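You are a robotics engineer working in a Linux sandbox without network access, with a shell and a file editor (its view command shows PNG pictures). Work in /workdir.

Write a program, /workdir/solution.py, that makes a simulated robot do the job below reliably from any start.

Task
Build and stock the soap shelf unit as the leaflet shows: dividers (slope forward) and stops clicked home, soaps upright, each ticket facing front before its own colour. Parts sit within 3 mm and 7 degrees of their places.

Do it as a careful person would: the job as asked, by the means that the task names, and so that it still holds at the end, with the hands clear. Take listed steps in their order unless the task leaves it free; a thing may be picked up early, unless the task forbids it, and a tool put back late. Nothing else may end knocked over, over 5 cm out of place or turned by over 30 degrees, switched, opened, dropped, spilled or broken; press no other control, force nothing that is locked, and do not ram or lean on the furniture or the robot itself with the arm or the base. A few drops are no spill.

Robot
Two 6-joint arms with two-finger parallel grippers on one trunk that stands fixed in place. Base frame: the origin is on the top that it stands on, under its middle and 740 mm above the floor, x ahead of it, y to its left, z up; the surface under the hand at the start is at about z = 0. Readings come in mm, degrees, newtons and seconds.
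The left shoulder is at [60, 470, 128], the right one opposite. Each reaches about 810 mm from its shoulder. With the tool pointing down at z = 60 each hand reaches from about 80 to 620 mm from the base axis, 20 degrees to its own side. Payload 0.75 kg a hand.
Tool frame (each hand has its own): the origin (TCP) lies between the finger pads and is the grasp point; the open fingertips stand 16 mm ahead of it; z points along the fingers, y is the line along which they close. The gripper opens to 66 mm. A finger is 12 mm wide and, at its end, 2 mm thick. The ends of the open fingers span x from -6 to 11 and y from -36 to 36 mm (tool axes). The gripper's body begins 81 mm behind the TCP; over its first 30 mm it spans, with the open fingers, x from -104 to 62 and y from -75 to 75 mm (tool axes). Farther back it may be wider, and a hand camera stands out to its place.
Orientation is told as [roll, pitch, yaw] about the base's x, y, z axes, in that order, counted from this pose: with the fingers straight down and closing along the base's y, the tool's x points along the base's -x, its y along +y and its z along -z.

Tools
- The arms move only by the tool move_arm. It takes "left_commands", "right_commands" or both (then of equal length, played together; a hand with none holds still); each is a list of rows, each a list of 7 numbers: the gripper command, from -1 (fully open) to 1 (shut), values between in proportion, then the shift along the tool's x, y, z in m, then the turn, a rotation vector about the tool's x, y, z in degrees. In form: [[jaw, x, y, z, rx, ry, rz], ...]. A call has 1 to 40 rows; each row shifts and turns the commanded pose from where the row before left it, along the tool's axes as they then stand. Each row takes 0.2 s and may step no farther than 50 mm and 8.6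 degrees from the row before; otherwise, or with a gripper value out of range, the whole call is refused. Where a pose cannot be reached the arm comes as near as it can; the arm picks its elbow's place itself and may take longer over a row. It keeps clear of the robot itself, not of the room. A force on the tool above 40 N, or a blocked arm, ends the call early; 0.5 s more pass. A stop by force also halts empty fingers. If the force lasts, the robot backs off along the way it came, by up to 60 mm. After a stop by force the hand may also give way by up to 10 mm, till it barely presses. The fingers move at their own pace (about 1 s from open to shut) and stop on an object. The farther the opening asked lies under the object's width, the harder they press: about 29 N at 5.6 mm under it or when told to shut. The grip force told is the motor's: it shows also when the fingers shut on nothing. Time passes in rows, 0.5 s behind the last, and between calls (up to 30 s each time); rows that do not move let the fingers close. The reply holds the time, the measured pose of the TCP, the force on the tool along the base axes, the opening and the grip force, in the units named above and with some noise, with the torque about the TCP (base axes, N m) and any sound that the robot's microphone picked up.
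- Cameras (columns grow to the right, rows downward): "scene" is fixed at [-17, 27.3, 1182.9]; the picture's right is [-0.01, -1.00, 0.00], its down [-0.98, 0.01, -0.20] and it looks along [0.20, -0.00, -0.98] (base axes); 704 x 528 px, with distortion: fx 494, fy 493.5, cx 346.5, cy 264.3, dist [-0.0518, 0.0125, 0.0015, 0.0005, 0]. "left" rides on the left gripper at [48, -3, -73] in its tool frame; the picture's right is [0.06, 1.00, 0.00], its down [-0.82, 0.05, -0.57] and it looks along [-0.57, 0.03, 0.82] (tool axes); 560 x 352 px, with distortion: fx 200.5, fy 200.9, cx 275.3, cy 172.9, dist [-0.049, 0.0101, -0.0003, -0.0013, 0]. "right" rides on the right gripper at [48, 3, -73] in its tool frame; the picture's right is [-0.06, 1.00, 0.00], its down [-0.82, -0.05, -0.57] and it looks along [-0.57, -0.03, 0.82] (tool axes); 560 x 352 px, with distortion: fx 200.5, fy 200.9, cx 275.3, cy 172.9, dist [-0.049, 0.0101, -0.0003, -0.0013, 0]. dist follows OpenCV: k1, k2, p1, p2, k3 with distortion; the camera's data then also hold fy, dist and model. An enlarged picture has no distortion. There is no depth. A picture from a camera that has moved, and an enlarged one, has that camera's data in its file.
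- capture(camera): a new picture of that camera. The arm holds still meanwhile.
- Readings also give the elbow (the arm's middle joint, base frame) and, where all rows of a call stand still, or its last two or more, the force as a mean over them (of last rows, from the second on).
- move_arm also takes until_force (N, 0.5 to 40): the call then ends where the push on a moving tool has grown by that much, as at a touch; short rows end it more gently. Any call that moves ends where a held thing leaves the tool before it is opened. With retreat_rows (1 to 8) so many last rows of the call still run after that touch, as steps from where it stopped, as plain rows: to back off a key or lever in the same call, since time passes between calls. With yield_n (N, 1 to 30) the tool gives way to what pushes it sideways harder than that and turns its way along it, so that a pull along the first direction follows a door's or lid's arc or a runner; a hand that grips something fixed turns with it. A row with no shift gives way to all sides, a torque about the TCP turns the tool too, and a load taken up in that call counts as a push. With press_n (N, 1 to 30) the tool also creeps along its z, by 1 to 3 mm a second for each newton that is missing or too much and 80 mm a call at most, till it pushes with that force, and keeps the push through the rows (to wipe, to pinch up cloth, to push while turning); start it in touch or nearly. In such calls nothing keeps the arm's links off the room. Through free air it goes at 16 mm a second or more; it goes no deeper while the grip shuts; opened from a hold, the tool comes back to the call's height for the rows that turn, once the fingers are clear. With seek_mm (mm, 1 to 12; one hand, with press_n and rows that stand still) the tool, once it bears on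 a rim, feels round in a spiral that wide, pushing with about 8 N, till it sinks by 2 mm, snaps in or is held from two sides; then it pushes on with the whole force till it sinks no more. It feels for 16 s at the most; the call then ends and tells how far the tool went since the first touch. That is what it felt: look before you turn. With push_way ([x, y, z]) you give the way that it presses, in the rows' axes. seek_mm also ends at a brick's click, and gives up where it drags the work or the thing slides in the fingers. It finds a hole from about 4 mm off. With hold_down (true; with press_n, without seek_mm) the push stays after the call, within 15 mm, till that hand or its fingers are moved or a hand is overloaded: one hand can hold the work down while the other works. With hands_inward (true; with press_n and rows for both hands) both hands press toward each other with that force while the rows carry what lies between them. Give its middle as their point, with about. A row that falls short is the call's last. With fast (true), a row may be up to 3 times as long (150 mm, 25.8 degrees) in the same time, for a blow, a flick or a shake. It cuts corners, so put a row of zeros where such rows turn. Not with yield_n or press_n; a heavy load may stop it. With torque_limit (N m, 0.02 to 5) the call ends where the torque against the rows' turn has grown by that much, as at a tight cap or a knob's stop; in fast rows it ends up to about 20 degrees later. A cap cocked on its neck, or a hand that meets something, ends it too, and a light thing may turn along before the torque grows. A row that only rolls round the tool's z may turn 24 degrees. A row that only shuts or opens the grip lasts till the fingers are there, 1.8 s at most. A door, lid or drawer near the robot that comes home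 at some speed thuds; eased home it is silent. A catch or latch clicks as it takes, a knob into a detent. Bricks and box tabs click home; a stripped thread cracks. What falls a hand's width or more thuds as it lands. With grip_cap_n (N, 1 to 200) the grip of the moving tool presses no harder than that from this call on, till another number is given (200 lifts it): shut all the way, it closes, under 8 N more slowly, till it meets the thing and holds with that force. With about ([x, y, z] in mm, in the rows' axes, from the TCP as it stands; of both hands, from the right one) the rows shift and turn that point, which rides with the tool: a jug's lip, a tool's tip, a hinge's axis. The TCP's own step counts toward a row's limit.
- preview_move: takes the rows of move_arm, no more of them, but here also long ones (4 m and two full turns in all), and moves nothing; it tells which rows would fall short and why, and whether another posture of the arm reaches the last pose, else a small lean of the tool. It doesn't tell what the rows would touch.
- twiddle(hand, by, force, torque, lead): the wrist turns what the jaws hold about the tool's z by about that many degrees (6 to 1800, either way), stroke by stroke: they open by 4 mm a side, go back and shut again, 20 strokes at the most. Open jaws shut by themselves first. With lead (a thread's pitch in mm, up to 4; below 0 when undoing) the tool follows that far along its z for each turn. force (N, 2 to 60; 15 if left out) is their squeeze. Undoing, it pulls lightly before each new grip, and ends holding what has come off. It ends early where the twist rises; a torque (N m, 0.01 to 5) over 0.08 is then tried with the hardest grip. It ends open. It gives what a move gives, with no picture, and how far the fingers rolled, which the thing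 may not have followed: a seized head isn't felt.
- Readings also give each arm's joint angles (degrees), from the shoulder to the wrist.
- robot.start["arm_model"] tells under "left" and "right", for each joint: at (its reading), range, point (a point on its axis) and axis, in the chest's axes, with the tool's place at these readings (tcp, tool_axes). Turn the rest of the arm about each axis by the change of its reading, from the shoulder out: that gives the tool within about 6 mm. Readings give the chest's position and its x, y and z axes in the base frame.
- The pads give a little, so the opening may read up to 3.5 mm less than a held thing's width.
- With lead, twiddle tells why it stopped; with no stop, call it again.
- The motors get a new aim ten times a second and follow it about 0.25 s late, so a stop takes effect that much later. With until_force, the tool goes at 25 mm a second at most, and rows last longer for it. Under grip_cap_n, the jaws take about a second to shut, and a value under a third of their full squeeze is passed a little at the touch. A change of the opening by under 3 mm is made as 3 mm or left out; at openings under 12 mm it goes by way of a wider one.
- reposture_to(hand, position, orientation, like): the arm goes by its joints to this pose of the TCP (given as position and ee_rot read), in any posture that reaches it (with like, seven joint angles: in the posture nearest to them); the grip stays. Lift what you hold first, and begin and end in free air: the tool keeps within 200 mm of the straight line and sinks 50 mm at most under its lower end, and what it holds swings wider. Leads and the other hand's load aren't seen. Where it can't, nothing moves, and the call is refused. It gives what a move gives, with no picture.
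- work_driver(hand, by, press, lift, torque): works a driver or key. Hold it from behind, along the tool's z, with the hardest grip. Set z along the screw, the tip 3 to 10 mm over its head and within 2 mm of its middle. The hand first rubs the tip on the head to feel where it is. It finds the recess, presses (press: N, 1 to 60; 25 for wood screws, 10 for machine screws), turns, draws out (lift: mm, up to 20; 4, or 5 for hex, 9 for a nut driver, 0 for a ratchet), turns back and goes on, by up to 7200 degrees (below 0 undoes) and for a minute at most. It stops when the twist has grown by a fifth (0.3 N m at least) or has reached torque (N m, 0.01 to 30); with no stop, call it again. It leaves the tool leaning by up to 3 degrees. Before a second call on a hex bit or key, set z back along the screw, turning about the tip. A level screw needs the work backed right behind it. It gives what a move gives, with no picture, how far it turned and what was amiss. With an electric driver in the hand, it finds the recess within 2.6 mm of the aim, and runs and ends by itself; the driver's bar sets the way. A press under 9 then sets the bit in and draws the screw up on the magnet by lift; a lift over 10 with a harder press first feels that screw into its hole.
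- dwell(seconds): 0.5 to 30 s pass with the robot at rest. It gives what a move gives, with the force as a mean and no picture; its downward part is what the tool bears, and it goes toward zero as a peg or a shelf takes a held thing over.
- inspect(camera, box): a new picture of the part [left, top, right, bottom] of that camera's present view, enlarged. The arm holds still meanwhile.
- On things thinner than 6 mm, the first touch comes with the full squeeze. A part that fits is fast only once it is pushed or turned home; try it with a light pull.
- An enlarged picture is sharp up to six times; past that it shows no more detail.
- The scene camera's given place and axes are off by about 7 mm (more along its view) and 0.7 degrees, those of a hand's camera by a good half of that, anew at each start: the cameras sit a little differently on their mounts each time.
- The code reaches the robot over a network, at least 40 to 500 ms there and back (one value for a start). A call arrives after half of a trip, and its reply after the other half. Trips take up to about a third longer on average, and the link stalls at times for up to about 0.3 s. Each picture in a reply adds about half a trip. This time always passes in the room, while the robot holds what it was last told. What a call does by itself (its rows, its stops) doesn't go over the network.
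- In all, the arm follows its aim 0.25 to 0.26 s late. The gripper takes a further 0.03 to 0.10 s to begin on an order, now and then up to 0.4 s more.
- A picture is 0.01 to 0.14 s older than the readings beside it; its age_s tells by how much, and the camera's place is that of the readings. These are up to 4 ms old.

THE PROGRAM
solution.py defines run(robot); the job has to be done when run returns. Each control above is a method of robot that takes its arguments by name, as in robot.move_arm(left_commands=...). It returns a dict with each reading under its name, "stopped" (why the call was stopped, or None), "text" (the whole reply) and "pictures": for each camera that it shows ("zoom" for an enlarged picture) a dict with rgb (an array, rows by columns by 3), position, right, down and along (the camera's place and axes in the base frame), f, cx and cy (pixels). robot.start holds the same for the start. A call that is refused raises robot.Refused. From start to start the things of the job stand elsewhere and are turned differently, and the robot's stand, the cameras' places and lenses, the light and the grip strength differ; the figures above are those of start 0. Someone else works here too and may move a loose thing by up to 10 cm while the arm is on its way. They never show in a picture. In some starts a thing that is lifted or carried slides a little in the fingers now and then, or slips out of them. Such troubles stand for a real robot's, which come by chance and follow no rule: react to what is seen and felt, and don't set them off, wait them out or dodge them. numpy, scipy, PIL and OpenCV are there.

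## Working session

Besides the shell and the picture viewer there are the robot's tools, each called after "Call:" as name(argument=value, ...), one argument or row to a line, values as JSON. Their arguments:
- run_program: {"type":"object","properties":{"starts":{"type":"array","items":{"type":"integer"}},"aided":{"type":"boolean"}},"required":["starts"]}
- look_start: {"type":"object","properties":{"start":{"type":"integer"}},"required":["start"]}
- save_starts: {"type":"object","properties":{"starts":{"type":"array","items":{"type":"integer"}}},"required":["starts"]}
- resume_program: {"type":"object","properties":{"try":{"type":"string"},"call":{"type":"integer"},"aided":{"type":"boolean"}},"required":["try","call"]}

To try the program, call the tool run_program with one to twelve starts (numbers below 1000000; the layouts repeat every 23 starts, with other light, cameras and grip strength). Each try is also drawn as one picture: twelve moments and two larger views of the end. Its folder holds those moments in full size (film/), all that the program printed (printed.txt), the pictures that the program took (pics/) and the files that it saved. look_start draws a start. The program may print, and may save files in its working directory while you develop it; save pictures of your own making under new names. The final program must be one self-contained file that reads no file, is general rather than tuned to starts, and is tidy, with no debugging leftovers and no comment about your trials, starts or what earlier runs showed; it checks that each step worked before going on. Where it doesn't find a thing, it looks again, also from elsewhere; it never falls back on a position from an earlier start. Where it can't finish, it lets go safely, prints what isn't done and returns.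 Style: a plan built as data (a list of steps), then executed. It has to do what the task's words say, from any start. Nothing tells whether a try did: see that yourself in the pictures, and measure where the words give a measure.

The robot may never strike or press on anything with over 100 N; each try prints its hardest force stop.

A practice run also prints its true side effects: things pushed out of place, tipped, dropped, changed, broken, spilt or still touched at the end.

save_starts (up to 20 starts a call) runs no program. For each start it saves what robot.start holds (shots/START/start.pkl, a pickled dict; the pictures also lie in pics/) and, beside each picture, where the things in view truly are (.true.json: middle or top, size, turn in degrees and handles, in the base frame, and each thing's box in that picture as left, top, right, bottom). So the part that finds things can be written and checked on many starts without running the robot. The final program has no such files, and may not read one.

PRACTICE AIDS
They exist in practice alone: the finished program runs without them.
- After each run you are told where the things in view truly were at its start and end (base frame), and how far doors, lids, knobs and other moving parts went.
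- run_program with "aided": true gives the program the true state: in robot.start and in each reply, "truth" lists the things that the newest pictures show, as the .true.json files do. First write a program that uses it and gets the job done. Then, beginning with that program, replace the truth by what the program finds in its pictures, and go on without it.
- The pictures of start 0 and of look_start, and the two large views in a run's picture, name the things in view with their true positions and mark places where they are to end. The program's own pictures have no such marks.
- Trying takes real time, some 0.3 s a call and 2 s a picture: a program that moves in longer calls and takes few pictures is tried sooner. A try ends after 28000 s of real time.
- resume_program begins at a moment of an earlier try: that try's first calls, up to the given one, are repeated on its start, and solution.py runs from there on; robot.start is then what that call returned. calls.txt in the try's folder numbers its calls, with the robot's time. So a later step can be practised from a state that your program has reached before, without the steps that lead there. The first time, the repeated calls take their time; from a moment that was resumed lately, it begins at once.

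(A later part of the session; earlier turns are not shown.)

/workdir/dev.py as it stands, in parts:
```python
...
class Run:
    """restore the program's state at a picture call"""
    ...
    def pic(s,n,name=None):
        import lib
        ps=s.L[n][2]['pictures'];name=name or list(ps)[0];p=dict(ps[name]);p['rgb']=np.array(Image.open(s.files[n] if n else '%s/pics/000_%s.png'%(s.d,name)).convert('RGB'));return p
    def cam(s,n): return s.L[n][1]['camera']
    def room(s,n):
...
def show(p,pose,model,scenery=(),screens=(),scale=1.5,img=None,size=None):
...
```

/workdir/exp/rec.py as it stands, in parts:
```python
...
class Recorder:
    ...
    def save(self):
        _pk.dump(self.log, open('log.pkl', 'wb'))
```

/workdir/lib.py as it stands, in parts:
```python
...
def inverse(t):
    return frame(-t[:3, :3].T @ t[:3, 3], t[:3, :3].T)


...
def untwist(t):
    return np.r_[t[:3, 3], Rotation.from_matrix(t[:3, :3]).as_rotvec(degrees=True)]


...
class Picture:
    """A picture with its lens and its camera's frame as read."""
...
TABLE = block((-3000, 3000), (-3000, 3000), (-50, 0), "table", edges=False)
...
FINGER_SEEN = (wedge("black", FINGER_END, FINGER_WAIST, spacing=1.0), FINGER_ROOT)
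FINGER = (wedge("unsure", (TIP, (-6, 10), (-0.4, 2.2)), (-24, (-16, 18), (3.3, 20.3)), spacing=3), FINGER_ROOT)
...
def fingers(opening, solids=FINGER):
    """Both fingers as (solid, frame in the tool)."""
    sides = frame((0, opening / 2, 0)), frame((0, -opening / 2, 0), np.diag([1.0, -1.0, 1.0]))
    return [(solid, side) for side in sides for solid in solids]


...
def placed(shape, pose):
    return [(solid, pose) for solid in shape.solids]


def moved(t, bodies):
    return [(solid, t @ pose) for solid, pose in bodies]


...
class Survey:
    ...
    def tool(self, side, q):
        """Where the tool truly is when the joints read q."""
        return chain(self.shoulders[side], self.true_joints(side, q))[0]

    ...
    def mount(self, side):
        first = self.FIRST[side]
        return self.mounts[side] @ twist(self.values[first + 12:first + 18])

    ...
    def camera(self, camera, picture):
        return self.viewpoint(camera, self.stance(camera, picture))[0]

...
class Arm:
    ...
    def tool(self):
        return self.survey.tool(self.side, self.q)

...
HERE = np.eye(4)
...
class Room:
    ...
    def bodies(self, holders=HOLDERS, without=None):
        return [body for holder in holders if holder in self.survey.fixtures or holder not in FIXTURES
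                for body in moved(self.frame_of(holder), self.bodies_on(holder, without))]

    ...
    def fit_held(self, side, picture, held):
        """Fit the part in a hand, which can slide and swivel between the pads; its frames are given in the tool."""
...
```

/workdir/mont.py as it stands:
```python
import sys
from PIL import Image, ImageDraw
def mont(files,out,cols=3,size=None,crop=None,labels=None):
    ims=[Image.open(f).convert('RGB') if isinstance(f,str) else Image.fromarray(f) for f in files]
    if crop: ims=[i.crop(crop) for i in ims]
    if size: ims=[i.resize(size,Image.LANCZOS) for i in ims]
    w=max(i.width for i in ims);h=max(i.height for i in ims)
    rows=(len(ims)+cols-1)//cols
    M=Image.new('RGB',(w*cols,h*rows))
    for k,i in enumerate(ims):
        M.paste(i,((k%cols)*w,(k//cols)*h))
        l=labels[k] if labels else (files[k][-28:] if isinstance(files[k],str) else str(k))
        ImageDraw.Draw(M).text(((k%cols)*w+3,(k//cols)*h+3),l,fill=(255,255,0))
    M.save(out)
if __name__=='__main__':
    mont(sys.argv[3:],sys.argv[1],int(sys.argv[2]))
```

View /workdir/m1.png

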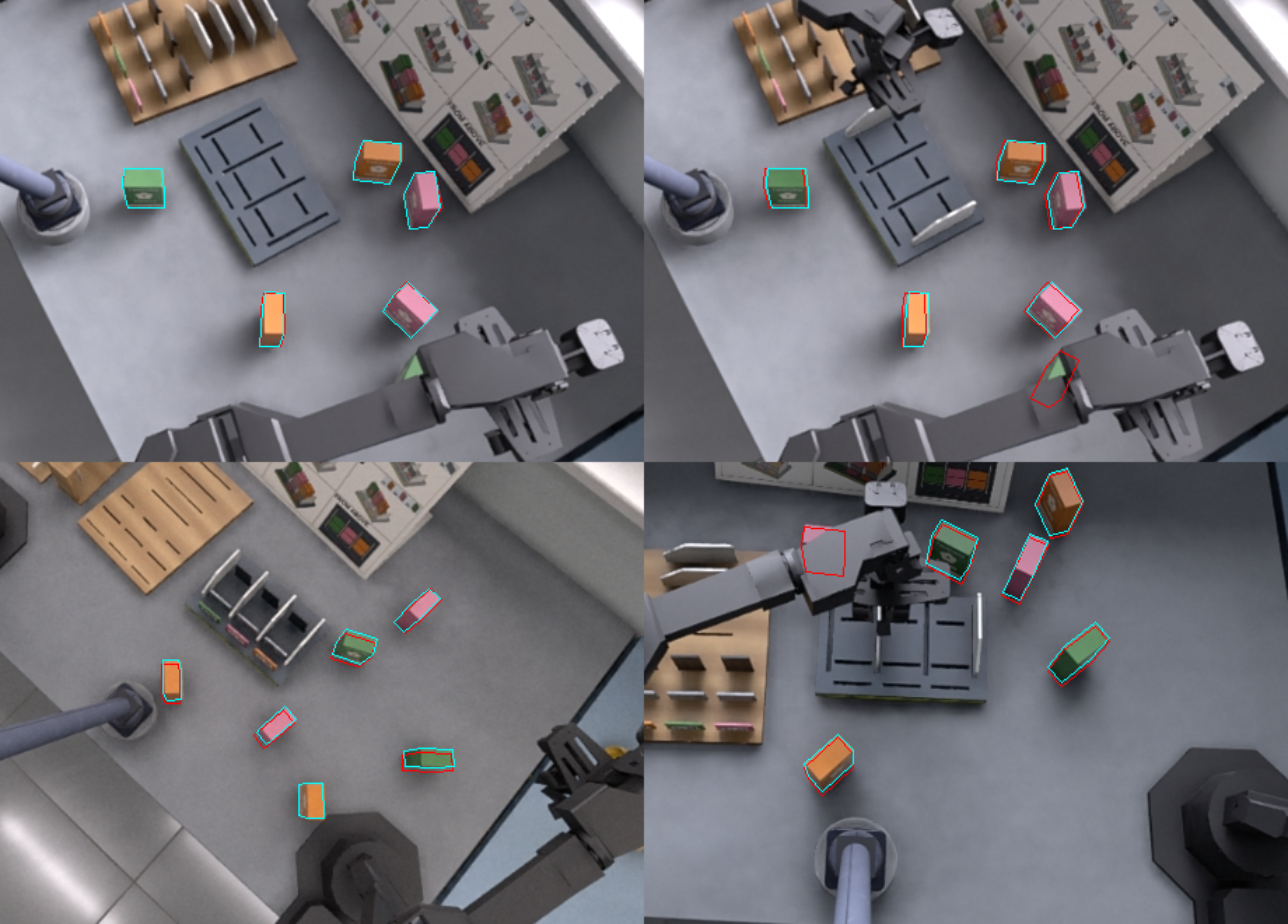

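Call:
run_program(
  starts=[4,8,14,24,25,30],
  aided=true,
)

```text
start 4: the program ran to its end; ended at 1003 s after 697 calls; force stops 0; side effects: none; picture: runs/016_start4/film.png
truly, at the start (base frame, mm): green price ticket middle [204.0, 184.0, 23.0], turned -84.0 degrees; green soap carton middle [148.0, -48.0, 42.0], turned -72.0 degrees; green soap carton middle [242.0, -231.0, 42.0], turned -126.0 degrees; pink price ticket middle [211.0, 120.0, 23.0], turned -84.0 degrees; pink soap carton middle [51.0, -216.0, 42.0], turned -129.0 degrees; pink soap carton middle [402.0, -229.0, 42.0], turned 28.0 degrees; orange price ticket middle [197.0, 248.0, 23.0], turned -84.0 degrees; orange soap carton middle [191.0, -372.0, 42.0], turned 143.0 degrees; orange soap carton middle [426.0, -133.0, 42.0], turned 161.0 degrees; divider middle [333.0, 198.0, 35.0], turned -174.0 degrees; divider middle [369.0, 201.0, 35.0], turned -174.0 degrees; divider middle [405.0, 205.0, 35.0], turned -174.0 degrees; divider middle [441.0, 209.0, 35.0], turned -174.0 degrees; front stop middle [237.0, 252.0, 23.0], turned -84.0 degrees; back stop middle [284.0, 257.0, 36.0], turned -84.0 degrees; front stop middle [244.0, 188.0, 23.0], turned -84.0 degrees
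truly, at the end (base frame, mm): green price ticket middle [226.0, 14.0, 26.0], turned -90.0 degrees; green soap carton middle [271.0, 14.0, 60.0], turned -90.0 degrees; green soap carton middle [300.0, 13.0, 60.0], turned 90.0 degrees; pink price ticket middle [226.0, -50.0, 26.0], turned -90.0 degrees; pink soap carton middle [299.0, -50.0, 60.0], turned 90.0 degrees; pink soap carton middle [271.0, -49.0, 60.0], turned 90.0 degrees; orange price ticket middle [226.0, -114.0, 26.0], turned -90.0 degrees; orange soap carton middle [299.0, -114.0, 60.0], turned 90.0 degrees; orange soap carton middle [271.0, -115.0, 60.0], turned 89.0 degrees; divider middle [292.0, -146.0, 38.0], turned -90.0 degrees; divider middle [292.0, -82.0, 38.0], turned -90.0 degrees; divider middle [292.0, -18.0, 38.0], turned -90.0 degrees; divider middle [292.0, 46.0, 38.0], turned -90.0 degrees; front stop middle [255.0, 14.0, 26.0], turned -90.0 degrees; back stop middle [323.0, 14.0, 39.0], turned -90.0 degrees; front stop middle [255.0, -50.0, 26.0], turned -90.0 degrees
The unit is built and stocked.

start 8: the program ran to its end; ended at 1353 s after 1081 calls; force stops 14, the hardest at 43 N; side effects: none; picture: runs/016_start8/film.png
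truly, at the start (base frame, mm): green price ticket middle [158.0, 225.0, 23.0], turned -89.0 degrees; green soap carton middle [410.0, -113.0, 42.0], turned -118.0 degrees; green soap carton middle [270.0, -276.0, 42.0], turned -51.0 degrees; pink price ticket middle [159.0, 161.0, 23.0], turned -89.0 degrees; pink soap carton middle [406.0, 59.0, 42.0], turned -94.0 degrees; pink soap carton middle [390.0, -212.0, 42.0], turned 155.0 degrees; orange price ticket middle [156.0, 289.0, 23.0], turned -89.0 degrees; orange soap carton middle [114.0, 36.0, 42.0], turned -45.0 degrees; orange soap carton middle [492.0, -262.0, 42.0], turned -159.0 degrees; divider middle [288.0, 228.0, 35.0], turned -179.0 degrees; divider middle [323.0, 229.0, 35.0], turned -179.0 degrees; divider middle [359.0, 230.0, 35.0], turned -179.0 degrees; divider middle [395.0, 231.0, 35.0], turned -179.0 degrees; front stop middle [196.0, 290.0, 23.0], turned -89.0 degrees; back stop middle [244.0, 291.0, 36.0], turned -89.0 degrees; front stop middle [198.0, 226.0, 23.0], turned -89.0 degrees
truly, at the end (base frame, mm): green price ticket middle [154.0, 228.0, 23.0], turned -89.0 degrees; green soap carton middle [410.0, -113.0, 42.0], turned -118.0 degrees; green soap carton middle [270.0, -276.0, 42.0], turned -51.0 degrees; pink price ticket middle [156.0, 165.0, 23.0], turned -89.0 degrees; pink soap carton middle [406.0, 59.0, 42.0], turned -94.0 degrees; pink soap carton middle [390.0, -212.0, 42.0], turned 155.0 degrees; orange price ticket middle [153.0, 292.0, 23.0], turned -89.0 degrees; orange soap carton middle [114.0, 36.0, 42.0], turned -45.0 degrees; orange soap carton middle [492.0, -262.0, 42.0], turned -159.0 degrees; divider middle [292.0, -146.0, 38.0], turned -90.0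 degrees; divider middle [292.0, -82.0, 38.0], turned -90.0 degrees; divider middle [292.0, -18.0, 38.0], turned -90.0 degrees; divider middle [292.0, 46.0, 38.0], turned -90.0 degrees; front stop middle [255.0, 14.0, 26.0], turned -91.0 degrees; back stop middle [152.0, 90.0, 3.0], turned 20.0 degrees; front stop middle [255.0, -50.0, 26.0], turned -90.0 degrees
Stopped early: back stop of the orange lane: the left arm was stopped: stopped in row 9 (left hand): the force on the tool passed its limit at 40 N (the readings are from after the stop); the commanded pose is now the measured one.
Not done: back stop of the orange lane, back stop of the pink lane, back stop of the green lane, orange ticket, pink ticket, green ticket, front orange soap, front green soap, front pink soap, back orange soap, back green soap, back pink soap.

start 14: the program ran to its end; ended at 1003 s after 702 calls; force stops 0; side effects: none; picture: runs/016_start14/film.png
truly, at the start (base frame, mm): green price ticket middle [192.0, 165.0, 23.0], turned -96.0 degrees; green soap carton middle [126.0, -45.0, 42.0], turned -29.0 degrees; green soap carton middle [307.0, -456.0, 42.0], turned 32.0 degrees; pink price ticket middle [186.0, 101.0, 23.0], turned -96.0 degrees; pink soap carton middle [359.0, -377.0, 42.0], turned 105.0 degrees; pink soap carton middle [463.0, -252.0, 42.0], turned -114.0 degrees; orange price ticket middle [199.0, 229.0, 23.0], turned -96.0 degrees; orange soap carton middle [188.0, -298.0, 42.0], turned 60.0 degrees; orange soap carton middle [439.0, -171.0, 42.0], turned 145.0 degrees; divider middle [322.0, 152.0, 35.0], turned 174.0 degrees; divider middle [357.0, 148.0, 35.0], turned 174.0 degrees; divider middle [393.0, 145.0, 35.0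], turned 174.0 degrees; divider middle [429.0, 141.0, 35.0], turned 174.0 degrees; front stop middle [239.0, 225.0, 23.0], turned -96.0 degrees; back stop middle [286.0, 220.0, 36.0], turned -96.0 degrees; front stop middle [232.0, 161.0, 23.0], turned -96.0 degrees
truly, at the end (base frame, mm): green price ticket middle [226.0, -35.0, 26.0], turned -90.0 degrees; green soap carton middle [270.0, -36.0, 60.0], turned -90.0 degrees; green soap carton middle [298.0, -36.0, 60.0], turned 89.0 degrees; pink price ticket middle [226.0, -99.0, 26.0], turned -90.0 degrees; pink soap carton middle [299.0, -100.0, 60.0], turned 90.0 degrees; pink soap carton middle [271.0, -99.0, 60.0], turned -90.0 degrees; orange price ticket middle [226.0, -164.0, 26.0], turned -90.0 degrees; orange soap carton middle [298.0, -164.0, 60.0], turned 89.0 degrees; orange soap carton middle [271.0, -164.0, 60.0], turned 90.0 degrees; divider middle [292.0, -196.0, 38.0], turned -90.0 degrees; divider middle [292.0, -132.0, 38.0], turned -90.0 degrees; divider middle [292.0, -68.0, 38.0], turned -90.0 degrees; divider middle [292.0, -4.0, 38.0], turned -90.0 degrees; front stop middle [255.0, -36.0, 26.0], turned -90.0 degrees; back stop middle [323.0, -36.0, 39.0], turned -90.0 degrees; front stop middle [255.0, -100.0, 26.0], turned -90.0 degrees
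The unit is built and stocked.

start 24: the program ran to its end; ended at 1115 s after 716 calls; force stops 0; side effects: none; picture: runs/016_start24/film.png
truly, at the start (base frame, mm): green price ticket middle [145.0, 277.0, 23.0], turned -99.0 degrees; green soap carton middle [372.0, -155.0, 42.0], turned -152.0 degrees; green soap carton middle [272.0, -240.0, 42.0], turned 15.0 degrees; pink price ticket middle [135.0, 213.0, 23.0], turned -99.0 degrees; pink soap carton middle [350.0, -274.0, 42.0], turned -23.0 degrees; pink soap carton middle [271.0, -327.0, 42.0], turned 103.0 degrees; orange price ticket middle [154.0, 340.0, 23.0], turned -99.0 degrees; orange soap carton middle [155.0, 89.0, 42.0], turned -106.0 degrees; orange soap carton middle [87.0, 9.0, 42.0], turned 77.0 degrees; divider middle [273.0, 257.0, 35.0], turned 171.0 degrees; divider middle [309.0, 251.0, 35.0], turned 171.0 degrees; divider middle [344.0, 246.0, 35.0], turned 171.0 degrees; divider middle [380.0, 240.0, 35.0], turned 171.0 degrees; front stop middle [194.0, 334.0, 23.0], turned -99.0 degrees; back stop middle [241.0, 326.0, 36.0], turned -99.0 degrees; front stop middle [184.0, 270.0, 23.0], turned -99.0 degrees
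truly, at the end (base frame, mm): green price ticket middle [226.0, 65.0, 26.0], turned -90.0 degrees; green soap carton middle [300.0, 65.0, 60.0], turned -90.0 degrees; green soap carton middle [271.0, 66.0, 60.0], turned -90.0 degrees; pink price ticket middle [226.0, 1.0, 26.0], turned -90.0 degrees; pink soap carton middle [271.0, 0.0, 60.0], turned 90.0 degrees; pink soap carton middle [300.0, 2.0, 60.0], turned 90.0 degrees; orange price ticket middle [226.0, -64.0, 26.0], turned -90.0 degrees; orange soap carton middle [270.0, -62.0, 60.0], turned -90.0 degrees; orange soap carton middle [299.0, -64.0, 60.0], turned 90.0 degrees; divider middle [292.0, -96.0, 38.0], turned -90.0 degrees; divider middle [292.0, -32.0, 38.0], turned -90.0 degrees; divider middle [292.0, 32.0, 38.0], turned -90.0 degrees; divider middle [292.0, 96.0, 38.0], turned -90.0 degrees; front stop middle [255.0, 64.0, 26.0], turned -90.0 degrees; front stop middle [255.0, 0.0, 26.0], turned -90.0 degrees; front stop middle [255.0, -64.0, 26.0], turned -90.0 degrees
The unit is built and stocked.

start 25: the program ran to its end; ended at 1075 s after 744 calls; force stops 0; side effects: none; picture: runs/016_start25/film.png
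truly, at the start (base frame, mm): green price ticket middle [199.0, 173.0, 23.0], turned -89.0 degrees; green soap carton middle [180.0, -264.0, 42.0], turned 80.0 degrees; green soap carton middle [374.0, -346.0, 42.0], turned -109.0 degrees; pink price ticket middle [201.0, 109.0, 23.0], turned -89.0 degrees; pink soap carton middle [84.0, -113.0, 42.0], turned 2.0 degrees; pink soap carton middle [306.0, -287.0, 42.0], turned 103.0 degrees; orange price ticket middle [197.0, 237.0, 23.0], turned -89.0 degrees; orange soap carton middle [431.0, -69.0, 42.0], turned 51.0 degrees; orange soap carton middle [331.0, -442.0, 42.0], turned 11.0 degrees; divider middle [329.0, 177.0, 35.0], turned -179.0 degrees; divider middle [365.0, 178.0, 35.0], turned -179.0 degrees; divider middle [401.0, 179.0, 35.0], turned -179.0 degrees; divider middle [437.0, 180.0, 35.0], turned -179.0 degrees; front stop middle [237.0, 238.0, 23.0], turned -89.0 degrees; back stop middle [285.0, 240.0, 36.0], turned -89.0 degrees; front stop middle [239.0, 174.0, 23.0], turned -89.0 degrees
truly, at the end (base frame, mm): green price ticket middle [226.0, -36.0, 26.0], turned -90.0 degrees; green soap carton middle [300.0, -35.0, 60.0], turned 90.0 degrees; green soap carton middle [271.0, -36.0, 60.0], turned -90.0 degrees; pink price ticket middle [226.0, -100.0, 26.0], turned -90.0 degrees; pink soap carton middle [299.0, -99.0, 60.0], turned -90.0 degrees; pink soap carton middle [271.0, -99.0, 60.0], turned 90.0 degrees; orange price ticket middle [226.0, -164.0, 26.0], turned -90.0 degrees; orange soap carton middle [299.0, -164.0, 60.0], turned 89.0 degrees; orange soap carton middle [271.0, -165.0, 60.0], turned 90.0 degrees; divider middle [292.0, -196.0, 38.0], turned -90.0 degrees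; divider middle [292.0, -132.0, 38.0], turned -90.0 degrees; divider middle [292.0, -68.0, 38.0], turned -90.0 degrees; divider middle [292.0, -4.0, 38.0], turned -90.0 degrees; front stop middle [255.0, -36.0, 26.0], turned -90.0 degrees; back stop middle [323.0, -36.0, 39.0], turned -90.0 degrees; front stop middle [255.0, -100.0, 26.0], turned -90.0 degrees
The unit is built and stocked.

start 30: the program ran to its end; ended at 1053 s after 656 calls; force stops 0; side effects: none; picture: runs/016_start30/film.png
truly, at the start (base frame, mm): green price ticket middle [230.0, 183.0, 23.0], turned -80.0 degrees; green soap carton middle [346.0, -312.0, 42.0], turned 122.0 degrees; green soap carton middle [279.0, -220.0, 42.0], turned -44.0 degrees; pink price ticket middle [241.0, 120.0, 23.0], turned -80.0 degrees; pink soap carton middle [449.0, 48.0, 42.0], turned -164.0 degrees; pink soap carton middle [332.0, -436.0, 42.0], turned 56.0 degrees; orange price ticket middle [219.0, 246.0, 23.0], turned -80.0 degrees; orange soap carton middle [432.0, -64.0, 42.0], turned 122.0 degrees; orange soap carton middle [427.0, -279.0, 42.0], turned -124.0 degrees; divider middle [358.0, 206.0, 35.0], turned -170.0 degrees; divider middle [393.0, 212.0, 35.0], turned -170.0 degrees; divider middle [429.0, 219.0, 35.0], turned -170.0 degrees; divider middle [464.0, 225.0, 35.0], turned -170.0 degrees; front stop middle [258.0, 253.0, 23.0], turned -80.0 degrees; back stop middle [305.0, 262.0, 36.0], turned -80.0 degrees; front stop middle [269.0, 190.0, 23.0], turned -80.0 degrees
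truly, at the end (base frame, mm): green price ticket middle [226.0, 14.0, 26.0], turned -90.0 degrees; green soap carton middle [299.0, 15.0, 60.0], turned 90.0 degrees; green soap carton middle [271.0, 15.0, 60.0], turned -90.0 degrees; pink price ticket middle [226.0, -49.0, 26.0], turned -90.0 degrees; pink soap carton middle [300.0, -50.0, 60.0], turned -89.0 degrees; pink soap carton middle [271.0, -50.0, 60.0], turned 91.0 degrees; orange price ticket middle [226.0, -113.0, 26.0], turned -90.0 degrees; orange soap carton middle [271.0, -114.0, 60.0], turned 90.0 degrees; orange soap carton middle [298.0, -114.0, 60.0], turned -91.0 degrees; divider middle [292.0, -146.0, 38.0], turned -90.0 degrees; divider middle [292.0, -82.0, 38.0], turned -90.0 degrees; divider middle [292.0, -18.0, 38.0], turned -90.0 degrees; divider middle [292.0, 46.0, 38.0], turned -90.0 degrees; front stop middle [255.0, 14.0, 26.0], turned -90.0 degrees; front stop middle [255.0, -50.0, 26.0], turned -90.0 degrees; front stop middle [255.0, -114.0, 26.0], turned -90.0 degrees
The unit is built and stocked.
```

```bash
cd /workdir && grep -n -E "STEP|HOP|ONWARD|LOSE|TROUBLE|RECOVER|!!|SEEK|LAY|NOT SHOWN|END" runs/016_start8/log.txt | cut -c1-190 | sed -n '28,110p'
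```

```text
313: 261   377 STEP front stop of the green lane
315: 262   377 HOP left rack [40. 64.] -> base [-28.  64.] 4/14/-0 yaw -90 4.00
335: 283   406   !! None snap []
342: 287   410 STEP END front stop of the green lane
343: 287   410 STEP back stop of the orange lane
345: 288   410 HOP right rack [ 80. -64.] -> base [ 33.2 -64. ] 4/14/32 yaw 90 5.70
506: 442   584 TROUBLE carry_out a back stop does not go into its place
507: 442   584 RECOVER
512: 450   592 ONWARD right -> base [ 33.2 -64. ]
616: 550   701   !! stopped in row 2 (right hand): the force on the tool passed its limit at 40 N (the readings are from after the stop); the commanded pose is now the measured one None []
651: 582   734   !! stopped in row 2 (right hand): the force on the tool passed its limit at 40 N (the readings are from after the stop); the commanded pose is now the measured one None []
674: 601   756 TROUBLE carry_out a back stop does not go into its place
675: 601   756 RECOVER
680: 610   764 ONWARD right -> rack [ 80. -64.]
714: 639   801 HOP left rack [ 80. -64.] -> base [ 33.2 -64. ] 4/14/32 yaw -90 6.12
820: 749   923   !! stopped in row 2 (left hand): the force on the tool passed its limit at 40 N (the readings are from after the stop); the commanded pose is now the measured one None []
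851: 780   955   !! stopped in row 2 (left hand): the force on the tool passed its limit at 40 N (the readings are from after the stop); the commanded pose is now the measured one None []
853: 781   957   !! stopped in row 4 (left hand): the force on the tool passed its limit at 40 N (the readings are from after the stop); the commanded pose is now the measured one None []
859: 784   961 TROUBLE carry_out a back stop does not go into its place
860: 784   961 RECOVER
865: 793   971 ONWARD left -> base [33.2  0. ]
880: 806   991 NOT SHOWN 0.38 
881: 806   991 LOSE BACK_STOP base [314.  -44.6   9. ]
882: 806   991 TROUBLE carry_out a back stop does not stand in its slot
883: 806   991 RECOVER
890: 814  1007 SEEK True base
892: 815  1007 HOP right base [33.2  0. ] -> base [ 33.2 -64. ] 4/14/-0 yaw 90 6.11
917: 841  1046   !! stopped in row 2 (right hand): the force on the tool passed its limit at 43 N (the readings are from after the stop); the commanded pose is now the measured one None []
940: 861  1067   !! stopped in row 2 (right hand): the force on the tool passed its limit at 40 N (the readings are from after the stop); the commanded pose is now the measured one None []
958: 877  1083   !! stopped in row 2 (right hand): the force on the tool passed its limit at 40 N (the readings are from after the stop); the commanded pose is now the measured one None []
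975: 892  1098   !! stopped in row 2 (right hand): the force on the tool passed its limit at 40 N (the readings are from after the stop); the commanded pose is now the measured one None []
994: 910  1117   !! stopped in row 2 (right hand): the force on the tool passed its limit at 41 N (the readings are from after the stop); the commanded pose is now the measured one None []
1041: 953  1161   !! stopped in row 2 (right hand): the force on the tool passed its limit at 40 N (the readings are from after the stop); the commanded pose is now the measured one None []
1058: 969  1178   !! stopped in row 2 (right hand): the force on the tool passed its limit at 40 N (the readings are from after the stop); the commanded pose is now the measured one None []
1065: 973  1184 TROUBLE carry_out a back stop does not go into its place
1066: 973  1184 RECOVER
1071: 982  1192 ONWARD right -> base [33.2 64. ]
1087: 997  1215 NOT SHOWN 0.30 
1088: 997  1215 LOSE BACK_STOP base [312.8  17.6   9. ]
1089: 997  1215 TROUBLE carry_out a back stop does not stand in its slot
1090: 997  1215 RECOVER
1097:1005  1231 NOT SHOWN 0.26 
1098:1005  1231 SEEK False base
1100:1006  1231 HOP left rack [80.  0.] -> base [33.2 64. ] 4/14/-0 yaw -90 7.29
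1115:1026  1264   !! stopped in row 8 (left hand): the force on the tool passed its limit at 40 N (the readings are from after the stop); the commanded pose is now the measured one snap []
1116:1026  1264 TROUBLE go the left arm was stopped: stopped in row 8 (left hand): the force on the tool passed its limit at 40 N (the readings are from after the stop); the commanded pose i
1117:1026  1264 RECOVER
1122:1035  1272 ONWARD left -> rack [ 80. -64.]
1137:1048  1291 NOT SHOWN 0.19 
1138:1048  1291 LOSE BACK_STOP rack [230.7 169.4   6. ]
1139:1048  1291 TROUBLE carry_out a back stop does not stand in its slot
1140:1048  1291 RECOVER
1147:1056  1304 NOT SHOWN 0.21 
1148:1056  1304 SEEK False rack
1150:1057  1304 HOP left rack [80. 64.] -> base [33.2 64. ] 4/14/-5 yaw -90 7.75
1165:1071  1326   !! stopped in row 9 (left hand): the force on the tool passed its limit at 40 N (the readings are from after the stop); the commanded pose is now the measured one None []
1166:1071  1326 TROUBLE go the left arm was stopped: stopped in row 9 (left hand): the force on the tool passed its limit at 40 N (the readings are from after the stop); the commanded pose i
1167:1071  1326 TROUBLE carry_out back stop of the orange lane: the left arm was stopped: stopped in row 9 (left hand): the force on the tool passed its limit at 40 N (the readings are from 
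1169:1075  1335 LAY DOWN
1173:1079  1346 LOSE BACK_STOP left [161.9  62.1   3.3]
1175:1081  1353 END real 1510 cpu 106
```

View /workdir/runs/016_start8/film.png

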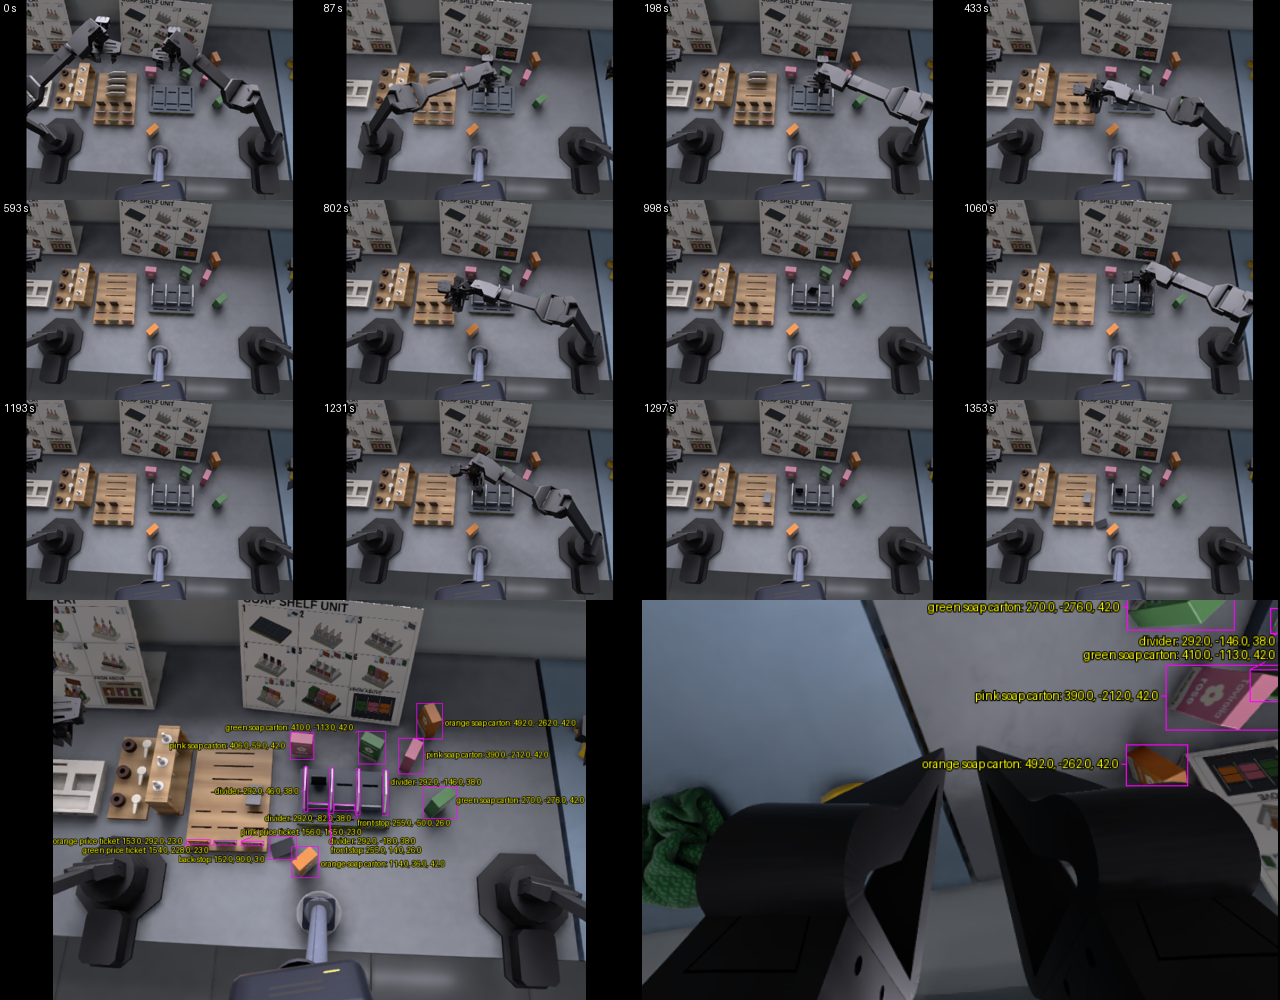

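```bash
cd /workdir && sed -n '343,440p' runs/016_start8/log.txt | cut -c1-170; grep -n -A45 "STEP back stop of the orange" runs/015_start8/log.txt | cut -c1-170 | grep -v -E "go |travel"
```

```text
 287   410 STEP back stop of the orange lane
 288   410 soaps [('g', 265, -274, 40), ('g', 403, -109, 152), ('p', 398, 63, -4), ('p', 382, -208, 66), ('o', 486, -258, 111), ('o', 105, 38, 45)]
 288   410 HOP right rack [ 80. -64.] -> base [ 33.2 -64. ] 4/14/32 yaw 90 5.70
 290   426   travel [-0.6 -0.6 -0.6 -0.3  0.2  0.2]
 291   426   fit right rack [-0.2 -1.5  3.1  0.2  0.3  0.2] 424 0.73
 292   427   go [-1.3 -0.8 -1.2 -0.3  0.2  0.1]
 293   427   fit right rack [-0.1 -0.3  1.9  0.1  0.3  0.1] 374 0.65
 294   428   settle 1 [-2.1 -0.8 -0.9 -0.2  0.3  0.1] -> [-0.1  0.9 -1.3  0.2  0.  -0.3]
 295   430   go [-0.7 -1.2 -0.8 -0.3  0.   0.1]
 296   430   fit right rack [-0.9 -0.4  0.8  0.   0.2  0.5] 382 0.75
 297   431   settle 1 [-1.9 -0.7 -0.4 -0.3  0.1  0.5] -> [-0.1  0.1 -1.1  0.  -0.1  0. ]
 300   434   jaw 0 3.00 23.80 [-2.3  0.4 -2.1 -0.3 -0.3  0. ]
 301   436   go [-0.3 -1.8  3.5  0.  -0.2  0.3]
 301   436   held [ 0.   0.1 -1.1  0.   0.   0. ]
 302   441   travel [-1.2  0.3  0.4  0.   0.1  0.2]
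 303   441   fit right base [ 0.8 -1.4 -0.3 -0.1 -0.2  0.4] 681 0.65
 304   441   hold 3.0 back stop [-0.7  4.5 -8.   0.6  0.3  0.5] 134 0.77 
 305   444   go [-2.1  0.5  0.4  0.   0.2  0.2]
 306   444   fit right base [ 0.2  0.2 -0.2  0.2 -0.1  0.1] 677 0.79
 307   444   hold 3.0 back stop [0. 0. 0. 0. 0. 0.] 0 0.00 
 309   446   settle 2 [-3.3  1.   0.7  0.1  0.5  0.1] -> [-0.8 -0.5 -0.4 -0.3  0.   0.1]
 310   447   go [-0.5 -1.7 -1.  -0.2  0.  -0.1]
 311   448   push 5 [ 0.   0.   0.1  0.  -0.1  0.1] [ 1.7  0.2 12. ]
 312   449   push 12 [-0.1  0.3  0.2 -0.1 -0.1 -0.2] [ 1.   2.  18.3]
 313   450   push 18 [ 0.   0.2  0.   0.   0.  -0.2] [ 2.6  4.  22.1]
 314   451   push 24 [-0.2  0.7  0.2 -0.2  0.  -0.3] [ 0.6  3.2 25. ]
 315   452   push 29 [-0.1  0.6  0.2 -0.1  0.  -0.4] [ 4.8  6.9 30. ]
 316   453   push 34 [-0.1  1.7  1.  -0.2  0.1 -0.7] [ 3.1  7.3 32.1]
 317   454   push 0 [-0.1 -0.8 -0.5  0.  -0.2  0.1] [-2.2 -2.3 -0.4]
 317   454   seat False (0, 0) 2.81
 318   456   go [-0.1 -1.1  2.3  0.  -0.1  0.1]
 319   458   go [-0.2 -1.   1.9  0.1 -0.2  0.2]
 320   458   fit right base [ 0.2 -0.4 -0.3 -0.1 -0.2  0.1] 704 0.66
 321   458   hold 3.0 back stop [ 0.  -0.6 -0.5 -0.4  0.1  0. ] 132 0.77 
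 322   461   go [ 0.6 -0.3 -0.3 -0.1 -0.2  0.2]
 323   461   fit right base [ 0.1  0.4 -0.2  0.   0.1  0. ] 700 0.75
 324   461   hold 3.0 back stop [0. 0. 0. 0. 0. 0.] 0 0.00 
 325   462   go [ 0.8  0.   1.6  0.1 -0.3 -0.1]
 326   464   go [ 0.5 -0.9 -1.  -0.1 -0.1 -0.2]
 327   464   push 5 [ 3.8  1.4  2.9 -0.2  0.4  0.2] [ 0.6 -0.2  5.8]
 328   466   go [ 0.5 -0.8  0.3  0.  -0.3 -0.2]
 328   466   felt [0.  0.  5.5 0.  0.  0. ]
 329   466   settle 1 [ 7.5 -0.7  0.3  0.  -0.3 -0.2] -> [ 0.  -0.3 -0.9 -0.3  1.1  0. ]
 330   468   go [-0.5 -2.  -5.  -0.7  0.1  0.3]
 331   469   push 5 [-0.1  0.2  0.1  0.   0.   0. ] [ 1.8  1.5 11.1]
 332   470   push 0 [-0.1  0.1  0.   0.   0.   0.1] [-2.5 -3.1 -2.4]
 332   470   seat False (0, 0) 7.63
 333   472   go [-0.3 -0.9  0.9 -0.2  0.   0.3]
 334   474   go [ 0.1  0.1  0.   0.  -0.2  0.3]
 335   474   fit right base [ 0.  -0.2 -0.1  0.  -0.1  0. ] 711 0.66
 336   474   hold 3.0 back stop [-0.5 -0.3 -1.4 -0.2  0.4  0.7] 117 0.51 
 337   477   go [ 1.9 -0.9 -0.9  0.   0.  -0.4]
 338   477   fit right base [-0.1  0.5 -0.1  0.1  0.   0. ] 637 0.78
 339   477   hold 3.0 back stop [0. 0. 0. 0. 0. 0.] 0 0.00 
 340   478   settle 1 [ 0.8  1.4 -0.7  0.   0.3 -0.4] -> [ 1.1  0.1 -0.2 -0.4  0.  -0.2]
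 341   480   go [ 0.4 -1.5 -3.5 -0.5  0.  -0.2]
 342   481   push 5 [-0.1  0.   0.1  0.1 -0.1  0.1] [ 1.3  0.8 11.9]
 343   482   push 0 [0. 0. 0. 0. 0. 0.] [-1.3 -0.6 -1.6]
 343   482   seat False (0, 2) 6.05
 344   483   go [-0.4 -0.9  1.8 -0.2  0.  -0.3]
 345   485   go [-2.3  0.8  1.3  0.1  0.   0.5]
 346   485   fit right base [ 0.1 -0.5  0.  -0.1 -0.1  0. ] 691 0.65
 347   485   hold 3.0 back stop [-0.1 -2.1 -2.4 -2.   0.2  0. ] 179 0.77 
 348   488   go [-0.3  0.2 -0.6 -0.1  0.   0.2]
 349   488   fit right base [ 0.2  0.4  0.1  0.1 -0.1 -0.1] 655 0.79
 350   488   hold 3.0 back stop [0. 0. 0. 0. 0. 0.] 0 0.00 
 352   490   settle 2 [-1.3 -3.3 -0.1  0.1  0.2  0.2] -> [ 0.3  0.6  1.   0.7 -0.3  0. ]
 353   491   go [-1.  -0.9 -2.3  0.   0.1  0.2]
 354   492   push 5 [ 0.1 -0.2  0.   0.  -0.2  0.4] [1.4 0.  9.5]
 355   493   push 12 [ 0.4  0.2  0.  -0.1  0.1  0.2] [ 2.7  3.2 15.5]
 356   494   push 18 [ 0.6  0.1  0.3 -0.2  0.  -0.1] [ 4.6  4.5 23.8]
 357   495   push 24 [ 0.1  0.4  0.  -0.1 -0.2  0.2] [ 3.1  4.3 24.5]
 358   496   push 29 [ 0.   0.4  0.   0.   0.  -0.2] [ 4.1  7.3 29.7]
 359   497   push 34 [ 0.1  0.3  0.1 -0.1  0.  -0.2] [ 5.6  7.7 34. ]
 360   498   push 0 [ 0.3 -0.6 -0.3  0.1 -0.1 -0.3] [-0.3  1.2 -2.6]
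 360   498   seat False (0, -2) 3.81
 361   500   go [-0.5  0.4  0.1  0.  -0.1  0. ]
 362   502   go [-0.9  0.5  1.6  0.1 -0.1 -0.1]
 363   502   fit right base [ 0.2  0.   0.3  0.  -0.1  0. ] 710 0.64
 364   502   hold 3.0 back stop [ 0.5  0.6  0.5  0.4 -0.4 -0.7] 136 0.71 
 365   505   go [-0.7  0.3 -0.6 -0.2  0.  -0.2]
 366   505   fit right base [ 0.2  0.2 -0.2  0.   0.   0. ] 641 0.78
 367   505   hold 3.0 back stop [0. 0. 0. 0. 0. 0.] 0 0.00 
 369   507   settle 2 [-0.2  2.5 -0.3 -0.3  0.2 -0.2] -> [ 0.5  0.7 -0.9 -0.5  0.1  0.2]
 370   509   go [-0.7 -0.8 -2.2 -0.4  0.1 -0.1]
 371   510   push 5 [ 0.1 -0.1  0.1  0.   0.   0.1] [ 0.  -0.9  8.6]
 372   511   push 12 [0.  0.  0.  0.1 0.  0. ] [ 2.1  2.1 18.3]
 373   512   push 18 [ 0.5  0.3  0.  -0.2  0.1 -0.1] [-0.7  1.6 19.1]
 374   513   push 24 [ 0.1  0.2  0.  -0.1 -0.1  0. ] [ 4.3  4.5 26.5]
 375   514   push 29 [ 0.2  0.2  0.2  0.   0.  -0.2] [ 6.3  6.6 32.7]
 376   514   push 34 [ 0.   0.7  0.2 -0.1  0.  -0.4] [ 2.4  5.7 35.3]
 377   516   push 0 [ 0.   0.  -0.1 -0.1 -0.1  0. ] [-1.9  0.1 -2.5]
 377   516   seat False (1.5, 0) 3.81
 378   517   go [-1.1 -0.7  0.5  0.1  0.3  0. ]
 379   519   go [-1.8  0.  -0.3  0.1  0.3  0. ]
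 380   519   fit right base [ 0.3 -0.6  0.5  0.   0.   0. ] 702 0.65
 381   519   hold 3.0 back stop [ 0.2  0.9  0.2  0.7 -0.2 -0.3] 140 0.72 
 382   522   go [ 0.1  0.1 -0.7  0.   0.1 -0.2]
335: 296   396 STEP back stop of the orange lane
336- 297   396 soaps [('g', 404, -110, 152), ('g', 266, -275, 40), ('p', 399, 62, -4), ('p', 384, -208, 67), ('o', 487, -259, 111), ('o', 107, 38, 45)]
337- 297   396 HOP right rack [ 80. -64.] -> base [ 33.2 -64. ] 4/14/24 yaw 90 4.66
339- 300   410   fit right rack [-1.7 -1.5  1.2  0.2  0.   0.2] 481 0.81
341- 302   412   fit right rack [-0.3 -0.2  0.6  0.2  0.1  0.1] 537 0.86
342- 302   412   settle 0 [ 0.5  0.8  2.5  0.3  0.  -0.2] -> [ 0.5  0.8  2.5  0.3  0.  -0.2]
344- 304   413   fit right rack [-0.2 -0.1  0.1  0.1  0.1  0.1] 494 0.81
345- 309   418   settle 5 [-0.7 -1.1 -3.3 -0.2  0.2 -0.2] -> [-0.9  0.2 -1.9  0.1  0.3  0.1]
346- 312   421   jaw 0 3.00 24.60 [-2.7  0.7 -2.9 -0.1 -0.3 -0.1]
348- 313   423   held [ 0.   0.3 -1.9  0.1  0.   0. ]
350- 315   428   fit right base [ 0.3 -0.6 -0.1  0.   0.   0.3] 774 0.70
351- 316   428   hold 3.0 back stop [-0.4 -1.  -3.2 -0.8  0.3 -0.1] 137 0.77 
353- 318   431   fit right base [-0.2 -0.3  0.   0.   0.2  0.2] 605 0.71
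354- 319   431   hold 3.0 back stop [-0.3 -0.1  0.  -0.2  0.3  0.2] 89 0.76 
355- 319   431   settle 0 [-0.9 -0.5  0.8  0.2 -0.1  0. ] -> [-0.9 -0.5  0.8  0.2 -0.1  0. ]
357- 321   434   push 5 [ 0.2  0.5  1.  -0.2  0.1  0.1] [ 4.4  2.9 11.7]
358- 322   435   push 12 [ 0.   0.3  0.1 -0.1 -0.1 -0.2] [ 4.   2.8 16.9]
359- 323   436   !! None snap []
360- 323   436   push 18 [0.7 0.  0.9 0.  0.  0. ] [ 7.4  7.4 18. ]
361- 324   437   push 0 [-0.1 -0.2  0.   0.1 -0.1  0.1] [3.  1.3 4.1]
362- 324   437   seat True (0, 0) -0.31
363- 326   439   jaw 13 13.00 0.10 [-1.2  0.6  0.6  0.1  0.  -0.3]
365- 328   441   fit right base [-0.2  0.   0.   0.2  0.   0.1] 685 0.67
366- 328   441   put [0. 0. 0. 0. 0. 0.]
367- 328   441 STEP END back stop of the orange lane True
368- 328   441 STEP back stop of the pink lane
369- 329   441 soaps [('g', 404, -110, 152), ('g', 266, -275, 40), ('p', 399, 62, -4), ('p', 384, -208, 67), ('o', 487, -259, 111), ('o', 107, 38, 45)]
370- 329   441 HOP left rack [80.  0.] -> base [33.2  0. ] 4/14/16 yaw -90 1.46
372- 332   452   fit left rack [ 2.1  2.3 -0.1  0.   0.1 -0.1] 259 0.70
374- 334   454   fit left rack [ 0.7  0.4  0.8  0.1  0.4 -0.2] 310 0.81
375- 334   454   settle 0 [ 0.1  0.5  0.  -0.1  0.3 -0.2] -> [ 0.1  0.5  0.  -0.1  0.3 -0.2]
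377- 336   455   fit left rack [ 0.4 -0.1  1.   0.1  0.5 -0.1] 243 0.75
378- 336   455   settle 0 [-0.1  0.6 -0.1  0.   0.1  0. ] -> [-0.1  0.6 -0.1  0.   0.1  0. ]
379- 339   459   jaw 0 3.00 24.00 [ 0.1 -0.5  0.2  0.   0.  -0.3]
```

```bash
cd /workdir && cat /tmp/c6.py; cat > /tmp/c7.py <<'E'
import sys;sys.path.insert(0,'/workdir')
from dev import *;from lib import *
ims=[]
for a in sys.argv[1:]:
    d,n=a.split(':');n=int(n);k,s=d.split('.');r=Run('%03d_start%s'%(int(k),s));R=r.room(n);p=Picture(r.pic(n));c=r.cam(n);arm=R.arms[c];part=arm.load;M=inverse(R.survey.mount(c))
    f=R.fit_held(c,p,part.pose);print(a,untwist(inverse(part.pose)@f.pose),untwist(arm.grip.tool@f.pose),f.proof)
    row=[]
    for pose in (None,part.pose,f.pose):
        if pose is None:
            im=p.rgb.astype(float);row.append(cv2.resize(np.clip(im*170/np.percentile(im,80),0,255).astype(np.uint8),None,fx=480/max(p.size),fy=480/max(p.size),interpolation=cv2.INTER_CUBIC));continue
        view=R.survey.camera(c,p);sc=moved(inverse(view@M@pose),[(TABLE,HERE)]+R.bodies())
        row.append(show(p,M@pose,placed(part.shape,HERE),sc,moved(M,fingers(arm.width,FINGER if part.shape.kind=='soap' else FINGER_SEEN[:1])),size=480))
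    ims.append(np.hstack(row))
w=max(i.shape[1] for i in ims)
Image.fromarray(np.vstack([np.pad(i,((0,4),(0,w-i.shape[1]),(0,0))) for i in ims])).save('m1.png')
E
python3 /tmp/c7.py 16.8:304 16.8:347 15.8:316
```

```text
import sys,time;sys.path.insert(0,'/workdir')
from dev import *
import lib
ims=[];rs={}
for a in sys.argv[1:]:
    d,n=a.split(':');n=int(n);d='%03d_start%s'%(int(d.split('.')[0]),d.split('.')[1]);r=rs.setdefault(d,None) or Run(d);rs[d]=r
    R=r.room(n);c=r.cam(n);p=lib.Picture(r.pic(n));A=R.arms[c];M=lib.inverse(R.survey.mount(c))
    part=A.load;f=R.fit_held(c,p);P=M@f.pose;print(a,p.size,f.seen,f.share,f.proof)
    ims.append(show(p,P,lib.placed(part.shape,lib.HERE),[],lib.moved(M,lib.fingers(A.width)),size=600))
mont(ims,"/workdir/m1.png",2,labels=sys.argv[1:])
16.8:304 [-0.71  4.49 -8.01  0.61  0.27  0.49] [-0.71  4.64 -9.07  0.63  0.27  0.49] 0.7671811779241869
16.8:347 [-0.06 -2.13 -2.42 -2.02  0.16 -0.02] [-1.18  1.57 -7.82 -2.02  0.91  1.19] 0.7656900026198349
15.8:316 [-0.37 -1.01 -3.18 -0.77  0.25 -0.14] [-0.37 -0.69 -5.08 -0.63  0.25 -0.14] 0.7659176840227048
```

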